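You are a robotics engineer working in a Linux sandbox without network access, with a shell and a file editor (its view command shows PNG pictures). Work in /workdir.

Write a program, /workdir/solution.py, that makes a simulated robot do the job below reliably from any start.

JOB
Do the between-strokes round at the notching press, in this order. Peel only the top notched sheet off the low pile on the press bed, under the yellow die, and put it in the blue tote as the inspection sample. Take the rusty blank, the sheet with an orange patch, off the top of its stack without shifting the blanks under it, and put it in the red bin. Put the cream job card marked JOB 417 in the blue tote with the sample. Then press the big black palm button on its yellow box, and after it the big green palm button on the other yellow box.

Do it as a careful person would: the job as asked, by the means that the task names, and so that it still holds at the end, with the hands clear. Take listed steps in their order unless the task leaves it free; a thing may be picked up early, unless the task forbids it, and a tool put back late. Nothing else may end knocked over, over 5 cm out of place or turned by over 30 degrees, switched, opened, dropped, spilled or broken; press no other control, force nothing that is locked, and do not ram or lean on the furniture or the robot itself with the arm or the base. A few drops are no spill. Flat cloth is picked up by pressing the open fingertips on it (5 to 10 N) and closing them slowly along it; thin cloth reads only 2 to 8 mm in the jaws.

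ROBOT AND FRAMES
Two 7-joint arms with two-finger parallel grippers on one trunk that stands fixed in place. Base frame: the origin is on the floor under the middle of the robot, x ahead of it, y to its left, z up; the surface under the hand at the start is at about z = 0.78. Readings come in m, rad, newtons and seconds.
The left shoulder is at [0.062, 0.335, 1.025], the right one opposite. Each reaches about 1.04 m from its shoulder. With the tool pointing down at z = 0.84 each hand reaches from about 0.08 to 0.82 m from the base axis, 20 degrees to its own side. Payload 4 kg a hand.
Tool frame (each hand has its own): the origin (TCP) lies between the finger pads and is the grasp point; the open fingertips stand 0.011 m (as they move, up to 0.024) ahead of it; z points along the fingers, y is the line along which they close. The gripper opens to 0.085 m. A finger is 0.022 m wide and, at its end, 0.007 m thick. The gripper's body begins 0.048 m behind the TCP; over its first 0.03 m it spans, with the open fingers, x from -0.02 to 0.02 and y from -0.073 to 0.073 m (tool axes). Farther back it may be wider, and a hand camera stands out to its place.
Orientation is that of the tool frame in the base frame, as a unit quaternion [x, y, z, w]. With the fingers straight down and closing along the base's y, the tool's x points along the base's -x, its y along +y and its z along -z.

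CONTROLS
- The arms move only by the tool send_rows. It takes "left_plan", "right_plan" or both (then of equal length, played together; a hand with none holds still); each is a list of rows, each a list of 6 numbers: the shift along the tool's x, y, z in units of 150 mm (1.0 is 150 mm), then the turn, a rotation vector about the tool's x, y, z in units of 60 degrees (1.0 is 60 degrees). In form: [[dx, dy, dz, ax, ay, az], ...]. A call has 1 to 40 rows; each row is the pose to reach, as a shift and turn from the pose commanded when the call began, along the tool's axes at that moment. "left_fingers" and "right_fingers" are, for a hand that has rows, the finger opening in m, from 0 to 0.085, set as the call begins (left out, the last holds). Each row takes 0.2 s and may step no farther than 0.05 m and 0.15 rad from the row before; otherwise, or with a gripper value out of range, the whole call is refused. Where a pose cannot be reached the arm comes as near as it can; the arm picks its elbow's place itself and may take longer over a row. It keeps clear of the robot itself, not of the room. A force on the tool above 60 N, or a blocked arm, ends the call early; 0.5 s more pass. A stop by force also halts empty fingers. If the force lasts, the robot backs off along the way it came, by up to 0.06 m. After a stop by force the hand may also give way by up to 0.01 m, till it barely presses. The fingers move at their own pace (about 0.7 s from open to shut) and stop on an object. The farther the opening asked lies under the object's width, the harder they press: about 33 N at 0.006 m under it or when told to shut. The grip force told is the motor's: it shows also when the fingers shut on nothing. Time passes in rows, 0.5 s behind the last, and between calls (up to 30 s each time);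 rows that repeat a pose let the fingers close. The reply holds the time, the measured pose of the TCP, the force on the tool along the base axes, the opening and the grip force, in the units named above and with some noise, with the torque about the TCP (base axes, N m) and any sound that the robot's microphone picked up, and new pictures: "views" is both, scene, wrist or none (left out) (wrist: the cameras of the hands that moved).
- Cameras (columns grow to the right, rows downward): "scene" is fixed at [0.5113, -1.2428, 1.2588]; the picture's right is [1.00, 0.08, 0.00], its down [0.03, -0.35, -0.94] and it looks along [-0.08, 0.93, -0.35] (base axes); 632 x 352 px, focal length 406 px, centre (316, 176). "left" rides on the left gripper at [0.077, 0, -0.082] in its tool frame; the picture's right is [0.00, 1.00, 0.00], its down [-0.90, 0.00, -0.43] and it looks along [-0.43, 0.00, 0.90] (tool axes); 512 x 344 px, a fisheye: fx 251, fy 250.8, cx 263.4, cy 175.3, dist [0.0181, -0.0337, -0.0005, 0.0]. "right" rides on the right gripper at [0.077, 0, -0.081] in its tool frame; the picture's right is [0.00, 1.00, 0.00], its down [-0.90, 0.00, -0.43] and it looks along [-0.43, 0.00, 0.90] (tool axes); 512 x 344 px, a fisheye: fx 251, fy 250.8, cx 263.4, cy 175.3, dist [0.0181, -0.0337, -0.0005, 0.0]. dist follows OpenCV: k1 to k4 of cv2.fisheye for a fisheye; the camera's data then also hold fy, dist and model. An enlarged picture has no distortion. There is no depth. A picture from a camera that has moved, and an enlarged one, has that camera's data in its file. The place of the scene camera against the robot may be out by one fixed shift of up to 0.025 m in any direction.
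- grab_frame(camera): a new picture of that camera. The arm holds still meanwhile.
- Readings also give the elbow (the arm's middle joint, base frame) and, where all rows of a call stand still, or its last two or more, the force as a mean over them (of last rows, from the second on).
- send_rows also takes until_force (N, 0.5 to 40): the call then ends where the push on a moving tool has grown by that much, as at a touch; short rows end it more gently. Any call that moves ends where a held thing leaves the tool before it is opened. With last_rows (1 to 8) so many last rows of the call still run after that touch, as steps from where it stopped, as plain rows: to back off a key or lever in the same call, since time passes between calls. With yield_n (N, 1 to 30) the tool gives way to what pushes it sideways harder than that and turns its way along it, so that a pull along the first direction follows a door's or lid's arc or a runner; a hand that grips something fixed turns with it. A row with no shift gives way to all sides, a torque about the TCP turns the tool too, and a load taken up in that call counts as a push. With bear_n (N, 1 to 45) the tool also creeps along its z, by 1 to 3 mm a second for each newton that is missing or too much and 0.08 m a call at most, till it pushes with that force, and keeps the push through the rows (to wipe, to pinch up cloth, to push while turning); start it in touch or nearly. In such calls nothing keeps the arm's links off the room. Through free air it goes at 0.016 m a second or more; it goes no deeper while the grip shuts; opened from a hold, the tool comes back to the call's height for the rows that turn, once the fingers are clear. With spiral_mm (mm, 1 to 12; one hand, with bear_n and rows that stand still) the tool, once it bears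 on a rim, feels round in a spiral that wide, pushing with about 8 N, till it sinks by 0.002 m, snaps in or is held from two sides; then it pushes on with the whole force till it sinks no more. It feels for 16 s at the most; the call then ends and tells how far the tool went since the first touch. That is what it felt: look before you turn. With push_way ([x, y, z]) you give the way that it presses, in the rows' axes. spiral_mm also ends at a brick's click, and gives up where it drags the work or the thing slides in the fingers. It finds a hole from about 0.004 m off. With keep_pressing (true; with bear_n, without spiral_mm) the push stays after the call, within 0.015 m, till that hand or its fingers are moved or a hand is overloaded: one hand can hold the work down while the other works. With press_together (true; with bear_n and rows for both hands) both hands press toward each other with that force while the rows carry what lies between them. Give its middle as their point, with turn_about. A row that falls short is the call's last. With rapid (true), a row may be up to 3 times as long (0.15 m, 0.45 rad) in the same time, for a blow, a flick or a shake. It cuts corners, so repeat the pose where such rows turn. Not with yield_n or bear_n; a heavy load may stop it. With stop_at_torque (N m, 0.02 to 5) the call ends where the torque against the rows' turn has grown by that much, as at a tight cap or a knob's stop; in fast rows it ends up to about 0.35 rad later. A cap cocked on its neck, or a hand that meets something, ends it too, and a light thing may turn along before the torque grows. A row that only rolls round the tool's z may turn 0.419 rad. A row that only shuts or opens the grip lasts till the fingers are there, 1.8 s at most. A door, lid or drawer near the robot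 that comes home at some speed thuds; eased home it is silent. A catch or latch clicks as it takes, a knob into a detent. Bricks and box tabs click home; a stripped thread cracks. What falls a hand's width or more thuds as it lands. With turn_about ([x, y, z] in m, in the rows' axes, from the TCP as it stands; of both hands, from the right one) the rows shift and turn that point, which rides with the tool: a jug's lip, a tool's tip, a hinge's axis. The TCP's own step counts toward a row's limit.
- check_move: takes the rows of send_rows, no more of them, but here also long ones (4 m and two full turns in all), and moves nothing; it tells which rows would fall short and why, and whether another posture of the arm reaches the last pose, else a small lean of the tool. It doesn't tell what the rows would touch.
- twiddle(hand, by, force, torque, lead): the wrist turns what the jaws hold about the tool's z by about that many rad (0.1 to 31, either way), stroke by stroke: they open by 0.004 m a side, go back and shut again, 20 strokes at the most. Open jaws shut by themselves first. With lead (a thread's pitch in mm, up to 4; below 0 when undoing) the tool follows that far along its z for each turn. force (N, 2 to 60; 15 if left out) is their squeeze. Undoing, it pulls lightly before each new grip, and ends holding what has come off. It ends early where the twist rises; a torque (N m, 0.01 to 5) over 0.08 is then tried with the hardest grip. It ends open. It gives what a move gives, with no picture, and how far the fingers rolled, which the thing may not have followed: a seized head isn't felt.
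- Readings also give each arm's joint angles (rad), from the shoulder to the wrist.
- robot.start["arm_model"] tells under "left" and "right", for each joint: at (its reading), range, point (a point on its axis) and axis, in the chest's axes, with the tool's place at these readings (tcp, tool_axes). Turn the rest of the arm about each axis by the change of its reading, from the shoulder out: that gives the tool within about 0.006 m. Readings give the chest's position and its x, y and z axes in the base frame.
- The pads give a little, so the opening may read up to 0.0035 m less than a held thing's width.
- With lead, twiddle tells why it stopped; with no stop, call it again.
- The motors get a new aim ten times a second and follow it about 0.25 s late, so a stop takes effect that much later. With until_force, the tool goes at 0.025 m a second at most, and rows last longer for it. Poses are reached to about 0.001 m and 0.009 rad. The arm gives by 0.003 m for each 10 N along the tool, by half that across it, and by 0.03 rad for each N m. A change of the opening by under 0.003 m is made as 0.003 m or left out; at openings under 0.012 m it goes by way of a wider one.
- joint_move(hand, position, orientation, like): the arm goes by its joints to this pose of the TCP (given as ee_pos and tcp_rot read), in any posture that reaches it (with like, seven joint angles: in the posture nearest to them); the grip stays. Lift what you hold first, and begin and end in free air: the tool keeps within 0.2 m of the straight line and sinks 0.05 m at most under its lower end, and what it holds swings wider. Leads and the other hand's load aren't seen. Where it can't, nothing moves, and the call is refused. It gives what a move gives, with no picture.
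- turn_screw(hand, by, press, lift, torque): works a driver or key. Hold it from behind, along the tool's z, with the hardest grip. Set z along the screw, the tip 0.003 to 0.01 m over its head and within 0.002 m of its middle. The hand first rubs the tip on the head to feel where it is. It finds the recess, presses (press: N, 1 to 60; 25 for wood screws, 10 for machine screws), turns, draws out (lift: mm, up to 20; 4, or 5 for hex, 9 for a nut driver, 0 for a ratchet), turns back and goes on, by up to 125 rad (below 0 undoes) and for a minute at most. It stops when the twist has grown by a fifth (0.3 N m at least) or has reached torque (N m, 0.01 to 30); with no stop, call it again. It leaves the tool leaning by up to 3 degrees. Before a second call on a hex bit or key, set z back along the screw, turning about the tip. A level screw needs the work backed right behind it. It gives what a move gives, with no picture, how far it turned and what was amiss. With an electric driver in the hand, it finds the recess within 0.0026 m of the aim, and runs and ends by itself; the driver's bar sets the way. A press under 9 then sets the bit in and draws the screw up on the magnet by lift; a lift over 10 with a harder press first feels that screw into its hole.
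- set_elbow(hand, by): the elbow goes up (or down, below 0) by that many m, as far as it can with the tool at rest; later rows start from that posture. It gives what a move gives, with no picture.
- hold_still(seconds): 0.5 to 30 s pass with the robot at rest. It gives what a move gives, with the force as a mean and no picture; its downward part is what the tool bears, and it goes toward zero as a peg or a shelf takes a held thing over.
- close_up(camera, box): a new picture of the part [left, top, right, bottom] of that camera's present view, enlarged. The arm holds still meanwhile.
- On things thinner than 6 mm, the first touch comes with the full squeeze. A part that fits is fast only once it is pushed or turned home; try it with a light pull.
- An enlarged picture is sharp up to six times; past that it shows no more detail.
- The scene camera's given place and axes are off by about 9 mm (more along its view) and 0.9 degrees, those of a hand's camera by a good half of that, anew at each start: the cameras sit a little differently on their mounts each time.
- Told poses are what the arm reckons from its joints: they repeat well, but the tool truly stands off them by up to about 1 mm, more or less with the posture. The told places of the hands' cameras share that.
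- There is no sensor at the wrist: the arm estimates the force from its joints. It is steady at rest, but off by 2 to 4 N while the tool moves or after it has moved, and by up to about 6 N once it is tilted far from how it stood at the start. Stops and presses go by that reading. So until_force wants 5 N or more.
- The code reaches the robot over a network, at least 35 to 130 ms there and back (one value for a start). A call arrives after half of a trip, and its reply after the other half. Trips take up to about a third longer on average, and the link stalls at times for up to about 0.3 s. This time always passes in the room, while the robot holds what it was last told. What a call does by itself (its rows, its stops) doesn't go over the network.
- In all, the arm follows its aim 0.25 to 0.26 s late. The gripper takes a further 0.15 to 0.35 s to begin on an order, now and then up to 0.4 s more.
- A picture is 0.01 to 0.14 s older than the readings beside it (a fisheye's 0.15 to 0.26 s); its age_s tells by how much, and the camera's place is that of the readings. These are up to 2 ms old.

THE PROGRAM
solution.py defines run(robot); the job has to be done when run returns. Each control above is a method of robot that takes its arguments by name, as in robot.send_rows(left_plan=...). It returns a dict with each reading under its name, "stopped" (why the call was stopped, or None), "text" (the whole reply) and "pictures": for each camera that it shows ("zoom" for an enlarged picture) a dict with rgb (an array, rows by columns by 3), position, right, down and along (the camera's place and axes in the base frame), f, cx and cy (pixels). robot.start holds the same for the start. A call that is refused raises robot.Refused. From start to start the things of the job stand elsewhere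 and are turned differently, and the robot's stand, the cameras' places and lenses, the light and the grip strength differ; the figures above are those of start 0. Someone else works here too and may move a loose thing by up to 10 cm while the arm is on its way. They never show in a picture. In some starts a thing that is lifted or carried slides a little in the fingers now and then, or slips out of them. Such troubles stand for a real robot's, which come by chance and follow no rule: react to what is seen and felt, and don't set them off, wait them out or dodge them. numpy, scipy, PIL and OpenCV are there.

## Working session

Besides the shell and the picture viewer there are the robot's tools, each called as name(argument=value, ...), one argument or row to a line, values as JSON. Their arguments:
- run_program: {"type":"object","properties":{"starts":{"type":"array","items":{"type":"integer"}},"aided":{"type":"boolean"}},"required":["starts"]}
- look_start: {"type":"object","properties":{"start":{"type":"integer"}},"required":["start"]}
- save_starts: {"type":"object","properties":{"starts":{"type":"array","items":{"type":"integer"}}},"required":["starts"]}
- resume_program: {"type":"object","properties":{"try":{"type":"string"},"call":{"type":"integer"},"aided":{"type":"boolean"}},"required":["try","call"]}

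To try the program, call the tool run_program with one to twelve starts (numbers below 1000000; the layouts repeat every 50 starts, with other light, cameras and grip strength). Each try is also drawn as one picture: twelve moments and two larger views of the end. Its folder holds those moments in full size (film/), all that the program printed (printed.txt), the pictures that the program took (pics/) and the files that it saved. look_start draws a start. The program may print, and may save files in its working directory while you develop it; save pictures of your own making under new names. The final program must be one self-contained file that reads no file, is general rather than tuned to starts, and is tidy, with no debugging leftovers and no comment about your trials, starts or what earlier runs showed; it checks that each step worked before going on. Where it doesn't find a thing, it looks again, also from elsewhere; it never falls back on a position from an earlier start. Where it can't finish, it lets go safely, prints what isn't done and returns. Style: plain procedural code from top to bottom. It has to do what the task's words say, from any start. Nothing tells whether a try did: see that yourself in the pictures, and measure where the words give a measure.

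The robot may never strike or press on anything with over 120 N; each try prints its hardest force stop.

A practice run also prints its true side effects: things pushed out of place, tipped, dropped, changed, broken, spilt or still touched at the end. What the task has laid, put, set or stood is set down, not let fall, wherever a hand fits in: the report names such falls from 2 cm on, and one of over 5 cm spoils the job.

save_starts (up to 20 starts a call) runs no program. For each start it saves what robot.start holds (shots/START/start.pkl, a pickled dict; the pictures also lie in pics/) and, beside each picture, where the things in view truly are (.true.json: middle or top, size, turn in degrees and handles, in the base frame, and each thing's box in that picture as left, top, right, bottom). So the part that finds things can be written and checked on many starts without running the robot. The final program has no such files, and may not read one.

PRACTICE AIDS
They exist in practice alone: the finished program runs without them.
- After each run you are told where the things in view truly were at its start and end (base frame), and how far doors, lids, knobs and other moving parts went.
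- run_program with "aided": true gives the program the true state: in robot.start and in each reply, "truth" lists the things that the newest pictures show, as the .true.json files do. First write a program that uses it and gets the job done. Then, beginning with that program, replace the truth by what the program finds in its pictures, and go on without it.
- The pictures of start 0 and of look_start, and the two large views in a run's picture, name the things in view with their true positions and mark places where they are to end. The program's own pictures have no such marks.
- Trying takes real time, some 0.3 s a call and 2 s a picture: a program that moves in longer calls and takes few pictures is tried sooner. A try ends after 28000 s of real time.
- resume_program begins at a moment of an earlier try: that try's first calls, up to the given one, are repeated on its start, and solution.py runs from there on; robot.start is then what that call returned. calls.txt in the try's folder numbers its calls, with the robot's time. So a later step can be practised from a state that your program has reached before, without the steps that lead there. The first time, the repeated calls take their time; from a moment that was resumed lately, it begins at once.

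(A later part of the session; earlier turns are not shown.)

run_program(
  starts=[1061,1062,1063,1064,1065,1066,1067,1068,1069,1070],
)

```text
start 1061: the program ran to its end; ended at 402 s after 184 calls; force stops 0; side effects: none; picture: runs/087_start1061/film.png
truly, at the start (base frame, m): notched sheet middle [0.819, -0.203, 0.787], turned -77.0 degrees; dispatch tote middle [0.362, -0.599, 0.84], turned -3.0 degrees; rusty blank middle [0.702, 0.234, 0.88], turned -90.0 degrees; reject bin middle [0.288, -0.057, 0.842], turned 15.0 degrees; job card middle [0.3, -0.309, 0.811], turned -90.0 degrees; black palm button middle [0.535, -0.02, 0.849], slid to -0.0 (shut 0.0, open 0.006); green palm button middle [0.535, -0.4, 0.849], slid to -0.0 (shut 0.0, open 0.006); sanding block middle [0.3, -0.309, 0.795], turned -90.0 degrees; counter reset button middle [0.515, 0.155, 0.852], slid to -0.0 (shut 0.0, open 0.005); mode selector middle [0.53, 0.25, 0.854], turned to 0.0 degrees (shut 0.0, open 60.0)
truly, at the end (base frame, m): notched sheet middle [0.363, -0.617, 0.784], turned 177.0 degrees; dispatch tote middle [0.362, -0.599, 0.84], turned -3.0 degrees; rusty blank middle [0.292, -0.053, 0.784], turned -76.0 degrees; reject bin middle [0.289, -0.057, 0.843], turned 14.0 degrees; job card middle [0.36, -0.644, 0.786], turned -3.0 degrees; black palm button middle [0.535, -0.02, 0.849], slid to -0.0 (shut 0.0, open 0.006); green palm button middle [0.535, -0.4, 0.849], slid to -0.0 (shut 0.0, open 0.006); big spanner middle [0.255, 0.674, 0.785], turned -88.0 degrees; sanding block middle [0.307, -0.309, 0.795], turned -90.0 degrees; shank nut middle [0.939, -0.249, 1.039], turned to 0.0 degrees (shut 0.0, open 360.0)
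truly, parts that move: black palm button slides from 0 (shut) to 6 (open) mm: -0 at the start, -0 to 6 on the way, -0 at the end; green palm button slides from 0 (shut) to 6 (open) mm: -0 at the start, -0 to 6 on the way, -0 at the end; counter reset button slides from 0 (shut) to 5 (open) mm: -0 at the start, -0 to -0 on the way, -0 at the end; mode selector turns from 0 (shut) to 60 (open) degrees: 0 at the start, 0 to 0 on the way, 0 at the end; stop button slides from 0 (shut) to 5 (open) mm: -0 at the start, -0 to -0 on the way, -0 at the end; start button slides from 0 (shut) to 5 (open) mm: -0 at the start, -0 to -0 on the way, -0 at the end; emergency stop knob slides from 0 (shut) to 8 (open) mm: 0 at the start, 0 to 0 on the way, 0 at the end; mains isolator turns from 0 (shut) to 90 (open) degrees: 90 at the start, 90 to 90 on the way, 90 at the end
The round is done.

start 1062: the program ran to its end; ended at 404 s after 191 calls; force stops 0; side effects: none; picture: runs/087_start1062/film.png
truly, at the start (base frame, m): notched sheet middle [0.819, -0.153, 0.787], turned -77.0 degrees; dispatch tote middle [0.389, -0.549, 0.84], turned -83.0 degrees; rusty blank middle [0.702, 0.284, 0.88], turned -90.0 degrees; reject bin middle [0.352, 0.023, 0.842], turned 141.0 degrees; job card middle [0.3, -0.195, 0.811], turned -90.0 degrees; black palm button middle [0.535, 0.03, 0.849], slid to -0.0 (shut 0.0, open 0.006); green palm button middle [0.535, -0.35, 0.849], slid to -0.0 (shut 0.0, open 0.006); counter reset button middle [0.515, 0.205, 0.852], slid to -0.0 (shut 0.0, open 0.005); sanding block middle [0.3, -0.195, 0.795], turned -90.0 degrees; mode selector middle [0.53, 0.3, 0.854], turned to 0.0 degrees (shut 0.0, open 60.0)
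truly, at the end (base frame, m): notched sheet middle [0.409, -0.544, 0.784], turned -83.0 degrees; dispatch tote middle [0.389, -0.549, 0.84], turned -83.0 degrees; rusty blank middle [0.352, 0.019, 0.784], turned -129.0 degrees; reject bin middle [0.352, 0.023, 0.843], turned 141.0 degrees; job card middle [0.423, -0.545, 0.786], turned 94.0 degrees; black palm button middle [0.535, 0.03, 0.849], slid to -0.0 (shut 0.0, open 0.006); green palm button middle [0.535, -0.35, 0.849], slid to -0.0 (shut 0.0, open 0.006); big spanner middle [0.255, 0.724, 0.785], turned -88.0 degrees; marker pen middle [0.35, 0.7, 0.789], turned -82.0 degrees; sanding block middle [0.301, -0.195, 0.795], turned -92.0 degrees; shank nut middle [0.939, -0.199, 1.039], turned to 0.0 degrees (shut 0.0, open 360.0)
truly, parts that move: black palm button slides from 0 (shut) to 6 (open) mm: -0 at the start, -0 to 6 on the way, -0 at the end; green palm button slides from 0 (shut) to 6 (open) mm: -0 at the start, -0 to 6 on the way, -0 at the end; counter reset button slides from 0 (shut) to 5 (open) mm: -0 at the start, -0 to -0 on the way, -0 at the end; mode selector turns from 0 (shut) to 60 (open) degrees: 0 at the start, 0 to 0 on the way, 0 at the end; stop button slides from 0 (shut) to 5 (open) mm: -0 at the start, -0 to -0 on the way, -0 at the end; start button slides from 0 (shut) to 5 (open) mm: -0 at the start, -0 to -0 on the way, -0 at the end; emergency stop knob slides from 0 (shut) to 8 (open) mm: 0 at the start, 0 to 0 on the way, 0 at the end; mains isolator turns from 0 (shut) to 90 (open) degrees: 90 at the start, 90 to 90 on the way, 90 at the end
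The round is done.

start 1063: the program ran to its end; ended at 415 s after 198 calls; force stops 0; side effects: none; picture: runs/087_start1063/film.png
truly, at the start (base frame, m): notched sheet middle [0.869, -0.153, 0.787], turned -77.0 degrees; dispatch tote middle [0.419, -0.61, 0.84], turned 151.0 degrees; rusty blank middle [0.752, 0.284, 0.88], turned -90.0 degrees; reject bin middle [0.404, 0.153, 0.843], turned -151.0 degrees; job card middle [0.35, -0.222, 0.811], turned -90.0 degrees; black palm button middle [0.585, 0.03, 0.849], slid to -0.0 (shut 0.0, open 0.006); green palm button middle [0.585, -0.35, 0.849], slid to -0.0 (shut 0.0, open 0.006); counter reset button middle [0.565, 0.205, 0.852], slid to -0.0 (shut 0.0, open 0.005); sanding block middle [0.35, -0.222, 0.795], turned -90.0 degrees
truly, at the end (base frame, m): notched sheet middle [0.413, -0.626, 0.784], turned 150.0 degrees; dispatch tote middle [0.419, -0.61, 0.84], turned 151.0 degrees; rusty blank middle [0.406, 0.154, 0.784], turned -61.0 degrees; reject bin middle [0.404, 0.153, 0.843], turned -151.0 degrees; job card middle [0.475, -0.643, 0.786], turned 151.0 degrees; black palm button middle [0.585, 0.03, 0.849], slid to -0.0 (shut 0.0, open 0.006); green palm button middle [0.585, -0.35, 0.849], slid to -0.0 (shut 0.0, open 0.006); big spanner middle [0.305, 0.724, 0.785], turned -88.0 degrees; sanding block middle [0.35, -0.225, 0.795], turned -91.0 degrees; marker pen middle [0.4, 0.7, 0.789], turned -82.0 degrees
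truly, parts that move: black palm button slides from 0 (shut) to 6 (open) mm: -0 at the start, -0 to 6 on the way, -0 at the end; green palm button slides from 0 (shut) to 6 (open) mm: -0 at the start, -0 to 6 on the way, -0 at the end; counter reset button slides from 0 (shut) to 5 (open) mm: -0 at the start, -0 to -0 on the way, -0 at the end; mode selector turns from 0 (shut) to 60 (open) degrees: 0 at the start, 0 to 0 on the way, 0 at the end; stop button slides from 0 (shut) to 5 (open) mm: -0 at the start, -0 to -0 on the way, -0 at the end; start button slides from 0 (shut) to 5 (open) mm: -0 at the start, -0 to -0 on the way, -0 at the end; emergency stop knob slides from 0 (shut) to 8 (open) mm: 0 at the start, 0 to 0 on the way, 0 at the end; mains isolator turns from 0 (shut) to 90 (open) degrees: 90 at the start, 90 to 90 on the way, 90 at the end
The round is done.

start 1064: the program ran to its end; ended at 420 s after 191 calls; force stops 0; side effects: none; picture: runs/087_start1064/film.png
truly, at the start (base frame, m): notched sheet middle [0.819, -0.203, 0.787], turned -77.0 degrees; dispatch tote middle [0.312, -0.53, 0.84], turned 85.0 degrees; rusty blank middle [0.702, 0.234, 0.88], turned -90.0 degrees; reject bin middle [0.308, 0.053, 0.843], turned 152.0 degrees; job card middle [0.3, -0.212, 0.811], turned -90.0 degrees; black palm button middle [0.535, -0.02, 0.849], slid to -0.0 (shut 0.0, open 0.006); green palm button middle [0.535, -0.4, 0.849], slid to -0.0 (shut 0.0, open 0.006); counter reset button middle [0.515, 0.155, 0.852], slid to -0.0 (shut 0.0, open 0.005); mode selector middle [0.53, 0.25, 0.854], turned to 0.0 degrees (shut 0.0, open 60.0); stop button middle [0.52, 0.315, 0.852], slid to -0.0 (shut 0.0,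 open 0.005); steel blank middle [0.702, 0.234, 0.879], turned -91.0 degrees; steel blank middle [0.702, 0.234, 0.879], turned -91.0 degrees; steel blank middle [0.703, 0.234, 0.877], turned -91.0 degrees; steel blank middle [0.701, 0.235, 0.875], turned -92.0 degrees; steel blank middle [0.702, 0.235, 0.876], turned -91.0 degrees; steel blank middle [0.702, 0.235, 0.875], turned -91.0 degrees
truly, at the end (base frame, m): notched sheet middle [0.331, -0.532, 0.784], turned -93.0 degrees; dispatch tote middle [0.312, -0.53, 0.84], turned 85.0 degrees; rusty blank middle [0.31, 0.049, 0.784], turned -117.0 degrees; reject bin middle [0.308, 0.053, 0.843], turned 152.0 degrees; job card middle [0.267, -0.53, 0.786], turned -94.0 degrees; black palm button middle [0.535, -0.02, 0.849], slid to -0.0 (shut 0.0, open 0.006); green palm button middle [0.535, -0.4, 0.849], slid to -0.0 (shut 0.0, open 0.006); big spanner middle [0.255, 0.674, 0.785], turned -88.0 degrees; marker pen middle [0.35, 0.65, 0.789], turned -82.0 degrees; shank nut middle [0.939, -0.249, 1.039], turned to 0.0 degrees (shut 0.0, open 360.0); sanding block middle [0.302, -0.212, 0.795], turned -91.0 degrees
truly, parts that move: black palm button slides from 0 (shut) to 6 (open) mm: -0 at the start, -0 to 6 on the way, -0 at the end; green palm button slides from 0 (shut) to 6 (open) mm: -0 at the start, -0 to 6 on the way, -0 at the end; counter reset button slides from 0 (shut) to 5 (open) mm: -0 at the start, -0 to -0 on the way, -0 at the end; mode selector turns from 0 (shut) to 60 (open) degrees: 0 at the start, 0 to 0 on the way, 0 at the end; stop button slides from 0 (shut) to 5 (open) mm: -0 at the start, -0 to -0 on the way, -0 at the end; start button slides from 0 (shut) to 5 (open) mm: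 -0 at the start, -0 to -0 on the way, -0 at the end; emergency stop knob slides from 0 (shut) to 8 (open) mm: 0 at the start, 0 to 0 on the way, 0 at the end; shank nut turns from 0 (shut) to 360 (open) degrees: 0 at the start, 0 to 0 on the way, 0 at the end
The round is done.

start 1065: the program ran to its end; ended at 420 s after 191 calls; force stops 0; side effects: none; picture: runs/087_start1065/film.png
truly, at the start (base frame, m): notched sheet middle [0.819, -0.103, 0.787], turned -77.0 degrees; dispatch tote middle [0.337, -0.515, 0.84], turned -56.0 degrees; rusty blank middle [0.702, 0.334, 0.88], turned -90.0 degrees; reject bin middle [0.293, 0.19, 0.843], turned 7.0 degrees; job card middle [0.3, -0.225, 0.811], turned -90.0 degrees; black palm button middle [0.535, 0.08, 0.849], slid to -0.0 (shut 0.0, open 0.006); green palm button middle [0.535, -0.3, 0.849], slid to -0.0 (shut 0.0, open 0.006); counter reset button middle [0.515, 0.255, 0.852], slid to -0.0 (shut 0.0, open 0.005); sanding block middle [0.3, -0.225, 0.795], turned -90.0 degrees; mode selector middle [0.53, 0.35, 0.854], turned to 0.0 degrees (shut 0.0, open 60.0); stop button middle [0.52, 0.415, 0.852], slid to -0.0 (shut 0.0, open 0.005); steel blank middle [0.702, 0.334, 0.879], turned -91.0 degrees; steel blank middle [0.702, 0.334, 0.879], turned -91.0 degrees; steel blank middle [0.701, 0.335, 0.875], turned -92.0 degrees; steel blank middle [0.702, 0.336, 0.876], turned -91.0 degrees; steel blank middle [0.702, 0.335, 0.875], turned -91.0 degrees
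truly, at the end (base frame, m): notched sheet middle [0.348, -0.507, 0.784], turned -56.0 degrees; dispatch tote middle [0.337, -0.515, 0.84], turned -56.0 degrees; rusty blank middle [0.287, 0.189, 0.784], turned -83.0 degrees; reject bin middle [0.293, 0.19, 0.843], turned 7.0 degrees; job card middle [0.324, -0.527, 0.786], turned -146.0 degrees; black palm button middle [0.535, 0.08, 0.849], slid to -0.0 (shut 0.0, open 0.006); green palm button middle [0.535, -0.3, 0.849], slid to -0.0 (shut 0.0, open 0.006); big spanner middle [0.255, 0.774, 0.785], turned -88.0 degrees; marker pen middle [0.35, 0.75, 0.789], turned -82.0 degrees; sanding block middle [0.301, -0.219, 0.795], turned -90.0 degrees; emergency stop knob middle [0.535, 0.53, 0.869], slid to 0.0 (shut 0.0, open 0.008); shank nut middle [0.939, -0.149, 1.039], turned to 0.0 degrees (shut 0.0, open 360.0)
truly, parts that move: black palm button slides from 0 (shut) to 6 (open) mm: -0 at the start, -0 to 6 on the way, -0 at the end; green palm button slides from 0 (shut) to 6 (open) mm: -0 at the start, -0 to 6 on the way, -0 at the end; counter reset button slides from 0 (shut) to 5 (open) mm: -0 at the start, -0 to -0 on the way, -0 at the end; mode selector turns from 0 (shut) to 60 (open) degrees: 0 at the start, 0 to 0 on the way, 0 at the end; stop button slides from 0 (shut) to 5 (open) mm: -0 at the start, -0 to -0 on the way, -0 at the end; emergency stop knob slides from 0 (shut) to 8 (open) mm: 0 at the start, 0 to 0 on the way, 0 at the end; start button slides from 0 (shut) to 5 (open) mm: -0 at the start, -0 to -0 on the way, -0 at the end; mains isolator turns from 0 (shut) to 90 (open) degrees: 90 at the start, 90 to 90 on the way, 90 at the end
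The round is done.

start 1066: the program ran to its end; ended at 425 s after 213 calls; force stops 0; side effects: none; picture: runs/087_start1066/film.png
truly, at the start (base frame, m): notched sheet middle [0.819, -0.153, 0.787], turned -77.0 degrees; dispatch tote middle [0.301, -0.246, 0.84], turned -88.0 degrees; rusty blank middle [0.702, 0.284, 0.88], turned -90.0 degrees; reject bin middle [0.339, 0.317, 0.842], turned -9.0 degrees; job card middle [0.3, 0.0, 0.811], turned -90.0 degrees; black palm button middle [0.535, 0.03, 0.849], slid to -0.0 (shut 0.0, open 0.006); green palm button middle [0.535, -0.35, 0.849], slid to -0.0 (shut 0.0, open 0.006); counter reset button middle [0.515, 0.205, 0.852], slid to -0.0 (shut 0.0, open 0.005); mode selector middle [0.53, 0.3, 0.854], turned to 0.0 degrees (shut 0.0, open 60.0); sanding block middle [0.3, 0.0, 0.795], turned -90.0 degrees; stop button middle [0.52, 0.365, 0.852], slid to -0.0 (shut 0.0, open 0.005)
truly, at the end (base frame, m): notched sheet middle [0.287, -0.246, 0.784], turned 93.0 degrees; dispatch tote middle [0.301, -0.246, 0.84], turned -88.0 degrees; rusty blank middle [0.338, 0.319, 0.784], turned -100.0 degrees; reject bin middle [0.339, 0.317, 0.843], turned -9.0 degrees; job card middle [0.255, -0.266, 0.786], turned -88.0 degrees; black palm button middle [0.535, 0.03, 0.849], slid to -0.0 (shut 0.0, open 0.006); green palm button middle [0.535, -0.35, 0.849], slid to -0.0 (shut 0.0, open 0.006); big spanner middle [0.255, 0.724, 0.785], turned -88.0 degrees; marker pen middle [0.35, 0.7, 0.789], turned -82.0 degrees; shank nut middle [0.939, -0.199, 1.039], turned to 0.0 degrees (shut 0.0, open 360.0)
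truly, parts that move: black palm button slides from 0 (shut) to 6 (open) mm: -0 at the start, -0 to 6 on the way, -0 at the end; green palm button slides from 0 (shut) to 6 (open) mm: -0 at the start, -0 to 6 on the way, -0 at the end; counter reset button slides from 0 (shut) to 5 (open) mm: -0 at the start, -0 to -0 on the way, -0 at the end; mode selector turns from 0 (shut) to 60 (open) degrees: 0 at the start, 0 to 0 on the way, 0 at the end; stop button slides from 0 (shut) to 5 (open) mm: -0 at the start, -0 to -0 on the way, -0 at the end; start button slides from 0 (shut) to 5 (open) mm: -0 at the start, -0 to -0 on the way, -0 at the end; emergency stop knob slides from 0 (shut) to 8 (open) mm: 0 at the start, 0 to 0 on the way, 0 at the end; mains isolator turns from 0 (shut) to 90 (open) degrees: 90 at the start, 90 to 90 on the way, 90 at the end
The round is done.

start 1067: the program ran to its end; ended at 430 s after 194 calls; force stops 0; side effects: none; picture: runs/087_start1067/film.png
truly, at the start (base frame, m): notched sheet middle [0.819, -0.103, 0.787], turned -77.0 degrees; dispatch tote middle [0.369, -0.43, 0.84], turned -133.0 degrees; rusty blank middle [0.702, 0.334, 0.88], turned -90.0 degrees; reject bin middle [0.337, 0.29, 0.842], turned -55.0 degrees; job card middle [0.3, -0.077, 0.811], turned -90.0 degrees; black palm button middle [0.535, 0.08, 0.849], slid to -0.0 (shut 0.0, open 0.006); green palm button middle [0.535, -0.3, 0.849], slid to -0.0 (shut 0.0, open 0.006); counter reset button middle [0.515, 0.255, 0.852], slid to -0.0 (shut 0.0, open 0.005); sanding block middle [0.3, -0.077, 0.795], turned -90.0 degrees; mode selector middle [0.53, 0.35, 0.854], turned to 0.0 degrees (shut 0.0, open 60.0)
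truly, at the end (base frame, m): notched sheet middle [0.385, -0.443, 0.784], turned -133.0 degrees; dispatch tote middle [0.369, -0.43, 0.84], turned -133.0 degrees; rusty blank middle [0.336, 0.292, 0.784], turned -144.0 degrees; reject bin middle [0.338, 0.289, 0.843], turned -55.0 degrees; job card middle [0.407, -0.392, 0.786], turned 136.0 degrees; black palm button middle [0.535, 0.08, 0.849], slid to -0.0 (shut 0.0, open 0.006); green palm button middle [0.535, -0.3, 0.849], slid to -0.0 (shut 0.0, open 0.006); big spanner middle [0.255, 0.774, 0.785], turned -88.0 degrees; marker pen middle [0.35, 0.75, 0.789], turned -82.0 degrees; shank nut middle [0.939, -0.149, 1.039], turned to 0.0 degrees (shut 0.0, open 360.0); emergency stop knob middle [0.535, 0.53, 0.869], slid to 0.0 (shut 0.0, open 0.008)
truly, parts that move: black palm button slides from 0 (shut) to 6 (open) mm: -0 at the start, -0 to 6 on the way, -0 at the end; green palm button slides from 0 (shut) to 6 (open) mm: -0 at the start, -0 to 6 on the way, -0 at the end; counter reset button slides from 0 (shut) to 5 (open) mm: -0 at the start, -0 to -0 on the way, -0 at the end; mode selector turns from 0 (shut) to 60 (open) degrees: 0 at the start, 0 to 0 on the way, 0 at the end; stop button slides from 0 (shut) to 5 (open) mm: -0 at the start, -0 to -0 on the way, -0 at the end; start button slides from 0 (shut) to 5 (open) mm: -0 at the start, -0 to -0 on the way, -0 at the end; emergency stop knob slides from 0 (shut) to 8 (open) mm: 0 at the start, 0 to 0 on the way, 0 at the end; mains isolator turns from 0 (shut) to 90 (open) degrees: 90 at the start, 90 to 90 on the way, 90 at the end
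The round is done.

start 1068: the program ran to its end; ended at 422 s after 199 calls; force stops 0; side effects: none; picture: runs/087_start1068/film.png
truly, at the start (base frame, m): notched sheet middle [0.819, -0.203, 0.787], turned -77.0 degrees; dispatch tote middle [0.344, -0.536, 0.84], turned -75.0 degrees; rusty blank middle [0.702, 0.234, 0.88], turned -90.0 degrees; reject bin middle [0.272, -0.035, 0.842], turned 177.0 degrees; job card middle [0.3, -0.232, 0.811], turned -90.0 degrees; black palm button middle [0.535, -0.02, 0.849], slid to -0.0 (shut 0.0, open 0.006); green palm button middle [0.535, -0.4, 0.849], slid to -0.0 (shut 0.0, open 0.006); counter reset button middle [0.515, 0.155, 0.852], slid to -0.0 (shut 0.0, open 0.005); mode selector middle [0.53, 0.25, 0.854], turned to 0.0 degrees (shut 0.0, open 60.0); sanding block middle [0.3, -0.232, 0.795], turned -90.0 degrees; steel blank middle [0.702, 0.234, 0.879], turned -91.0 degrees; steel blank middle [0.702, 0.234, 0.879], turned -91.0 degrees; steel blank middle [0.702, 0.234, 0.878], turned -91.0 degrees; steel blank middle [0.703, 0.234, 0.877], turned -91.0 degrees; stop button middle [0.52, 0.315, 0.852], slid to -0.0 (shut 0.0, open 0.005); steel blank middle [0.701, 0.235, 0.875], turned -92.0 degrees
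truly, at the end (base frame, m): notched sheet middle [0.363, -0.531, 0.784], turned -75.0 degrees; dispatch tote middle [0.344, -0.536, 0.84], turned -75.0 degrees; rusty blank middle [0.275, -0.033, 0.784], turned -92.0 degrees; reject bin middle [0.272, -0.035, 0.843], turned 177.0 degrees; job card middle [0.386, -0.522, 0.786], turned 105.0 degrees; black palm button middle [0.535, -0.02, 0.849], slid to -0.0 (shut 0.0, open 0.006); green palm button middle [0.535, -0.4, 0.849], slid to -0.0 (shut 0.0, open 0.006); big spanner middle [0.255, 0.674, 0.785], turned -88.0 degrees; marker pen middle [0.35, 0.65, 0.789], turned -82.0 degrees; sanding block middle [0.306, -0.232, 0.795], turned -90.0 degrees; shank nut middle [0.939, -0.249, 1.039], turned to 0.0 degrees (shut 0.0, open 360.0)
truly, parts that move: black palm button slides from 0 (shut) to 6 (open) mm: -0 at the start, -0 to 6 on the way, -0 at the end; green palm button slides from 0 (shut) to 6 (open) mm: -0 at the start, -0 to 6 on the way, -0 at the end; counter reset button slides from 0 (shut) to 5 (open) mm: -0 at the start, -0 to -0 on the way, -0 at the end; mode selector turns from 0 (shut) to 60 (open) degrees: 0 at the start, 0 to 0 on the way, 0 at the end; stop button slides from 0 (shut) to 5 (open) mm: -0 at the start, -0 to -0 on the way, -0 at the end; start button slides from 0 (shut) to 5 (open) mm: -0 at the start, -0 to -0 on the way, -0 at the end; emergency stop knob slides from 0 (shut) to 8 (open) mm: 0 at the start, 0 to 0 on the way, 0 at the end; shank nut turns from 0 (shut) to 360 (open) degrees: 0 at the start, 0 to 0 on the way, 0 at the end
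The round is done.

start 1069: the program ran to its end; ended at 462 s after 220 calls; force stops 0; side effects: none; picture: runs/087_start1069/film.png
truly, at the start (base frame, m): notched sheet middle [0.819, -0.103, 0.787], turned -77.0 degrees; dispatch tote middle [0.354, -0.439, 0.84], turned 9.0 degrees; rusty blank middle [0.702, 0.334, 0.88], turned -90.0 degrees; reject bin middle [0.3, 0.01, 0.842], turned -2.0 degrees; job card middle [0.3, -0.208, 0.811], turned -90.0 degrees; black palm button middle [0.535, 0.08, 0.849], slid to -0.0 (shut 0.0, open 0.006); green palm button middle [0.535, -0.3, 0.849], slid to -0.0 (shut 0.0, open 0.006); sanding block middle [0.3, -0.208, 0.795], turned -90.0 degrees; counter reset button middle [0.515, 0.255, 0.852], slid to -0.0 (shut 0.0, open 0.005)
truly, at the end (base frame, m): notched sheet middle [0.355, -0.454, 0.784], turned -173.0 degrees; dispatch tote middle [0.354, -0.439, 0.84], turned 9.0 degrees; rusty blank middle [0.297, 0.01, 0.784], turned -92.0 degrees; reject bin middle [0.301, 0.01, 0.843], turned -2.0 degrees; job card middle [0.347, -0.395, 0.786], turned -171.0 degrees; black palm button middle [0.535, 0.08, 0.849], slid to -0.0 (shut 0.0, open 0.006); green palm button middle [0.535, -0.3, 0.849], slid to -0.0 (shut 0.0, open 0.006); big spanner middle [0.255, 0.774, 0.785], turned -88.0 degrees; marker pen middle [0.35, 0.75, 0.789], turned -82.0 degrees; sanding block middle [0.304, -0.208, 0.795], turned -90.0 degrees; emergency stop knob middle [0.535, 0.53, 0.869], slid to 0.0 (shut 0.0, open 0.008)
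truly, parts that move: black palm button slides from 0 (shut) to 6 (open) mm: -0 at the start, -0 to 6 on the way, -0 at the end; green palm button slides from 0 (shut) to 6 (open) mm: -0 at the start, -0 to 6 on the way, -0 at the end; counter reset button slides from 0 (shut) to 5 (open) mm: -0 at the start, -0 to -0 on the way, -0 at the end; mode selector turns from 0 (shut) to 60 (open) degrees: 0 at the start, 0 to 0 on the way, 0 at the end; stop button slides from 0 (shut) to 5 (open) mm: -0 at the start, -0 to -0 on the way, -0 at the end; start button slides from 0 (shut) to 5 (open) mm: -0 at the start, -0 to -0 on the way, -0 at the end; emergency stop knob slides from 0 (shut) to 8 (open) mm: 0 at the start, 0 to 0 on the way, 0 at the end; mains isolator turns from 0 (shut) to 90 (open) degrees: 90 at the start, 90 to 90 on the way, 90 at the end
The round is done.

start 1070: the program ran to its end; ended at 422 s after 196 calls; force stops 0; side effects: none; picture: runs/087_start1070/film.png
truly, at the start (base frame, m): notched sheet middle [0.919, -0.053, 0.787], turned -77.0 degrees; dispatch tote middle [0.432, -0.331, 0.84], turned -61.0 degrees; rusty blank middle [0.802, 0.384, 0.88], turned -90.0 degrees; reject bin middle [0.375, 0.369, 0.842], turned 4.0 degrees; job card middle [0.4, 0.136, 0.811], turned -90.0 degrees; black palm button middle [0.635, 0.13, 0.849], slid to -0.0 (shut 0.0, open 0.006); green palm button middle [0.635, -0.25, 0.849], slid to -0.0 (shut 0.0, open 0.006); sanding block middle [0.4, 0.136, 0.795], turned -90.0 degrees; counter reset button middle [0.615, 0.305, 0.852], slid to -0.0 (shut 0.0, open 0.005); mode selector middle [0.63, 0.4, 0.854], turned to 0.0 degrees (shut 0.0, open 60.0); stop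 button middle [0.62, 0.465, 0.852], slid to -0.0 (shut 0.0, open 0.005)
truly, at the end (base frame, m): notched sheet middle [0.445, -0.324, 0.784], turned -60.0 degrees; dispatch tote middle [0.432, -0.331, 0.84], turned -61.0 degrees; rusty blank middle [0.37, 0.366, 0.784], turned -85.0 degrees; reject bin middle [0.375, 0.369, 0.843], turned 4.0 degrees; job card middle [0.403, -0.279, 0.786], turned -60.0 degrees; black palm button middle [0.635, 0.13, 0.849], slid to -0.0 (shut 0.0, open 0.006); green palm button middle [0.635, -0.25, 0.849], slid to -0.0 (shut 0.0, open 0.006); big spanner middle [0.355, 0.824, 0.785], turned -88.0 degrees
truly, parts that move: black palm button slides from 0 (shut) to 6 (open) mm: -0 at the start, -0 to 6 on the way, -0 at the end; green palm button slides from 0 (shut) to 6 (open) mm: -0 at the start, -0 to 6 on the way, -0 at the end; counter reset button slides from 0 (shut) to 5 (open) mm: -0 at the start, -0 to -0 on the way, -0 at the end; mode selector turns from 0 (shut) to 60 (open) degrees: 0 at the start, 0 to 0 on the way, 0 at the end; stop button slides from 0 (shut) to 5 (open) mm: -0 at the start, -0 to -0 on the way, -0 at the end; emergency stop knob slides from 0 (shut) to 8 (open) mm: 0 at the start, 0 to 0 on the way, 0 at the end; start button slides from 0 (shut) to 5 (open) mm: -0 at the start, -0 to -0 on the way, -0 at the end; mains isolator turns from 0 (shut) to 90 (open) degrees: 90 at the start, 90 to 90 on the way, 90 at the end
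The round is done.
```

View /workdir/runs/087_start1069/film.png

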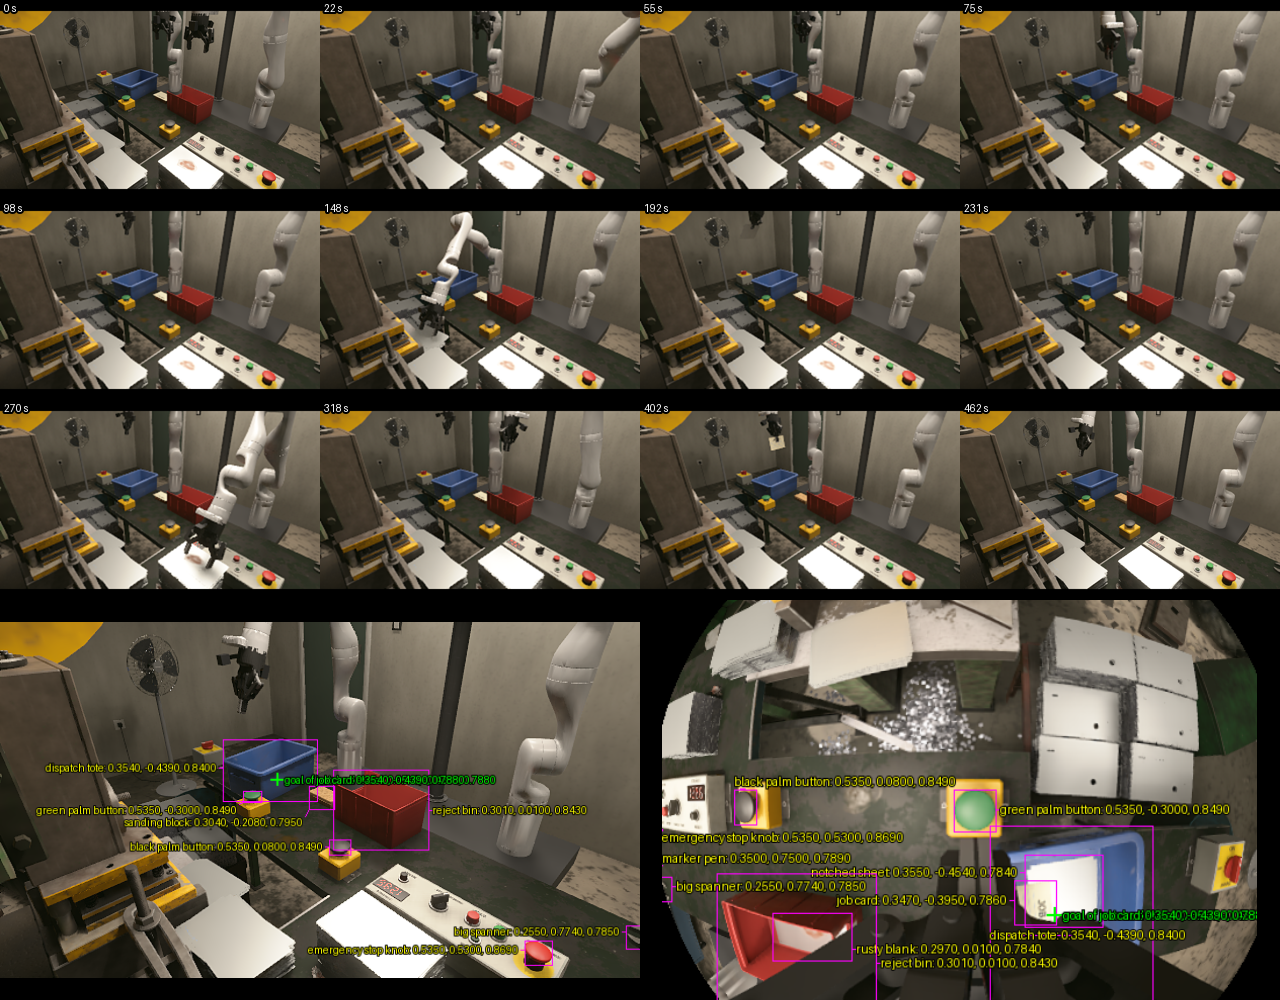

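```bash
cd /workdir; ls runs/087_start1069; head -5 runs/087_start1069/calls.txt | cut -c1-250; for d in runs/087_start*; do echo $d $(grep -c "left the tool" $d/calls.txt) $(grep -c thud $d/calls.txt) $(cat $d/printed.txt | tr '\n' ' '); done
```

```text
calls.txt
film
film.png
pics
printed.txt
solution.py
1 1.7 s send_rows
2 10.9 s joint_move
3 12.0 s hold_still
4 12.0 s grab_frame
5 16.0 s joint_move
runs/087_start1061 0 0 The round is done.
runs/087_start1062 0 0 The round is done.
runs/087_start1063 0 0 The round is done.
runs/087_start1064 0 0 The round is done.
runs/087_start1065 0 0 The round is done.
runs/087_start1066 0 0 The round is done.
runs/087_start1067 0 0 The round is done.
runs/087_start1068 0 0 The round is done.
runs/087_start1069 0 0 The round is done.
runs/087_start1070 0 0 The round is done.
```

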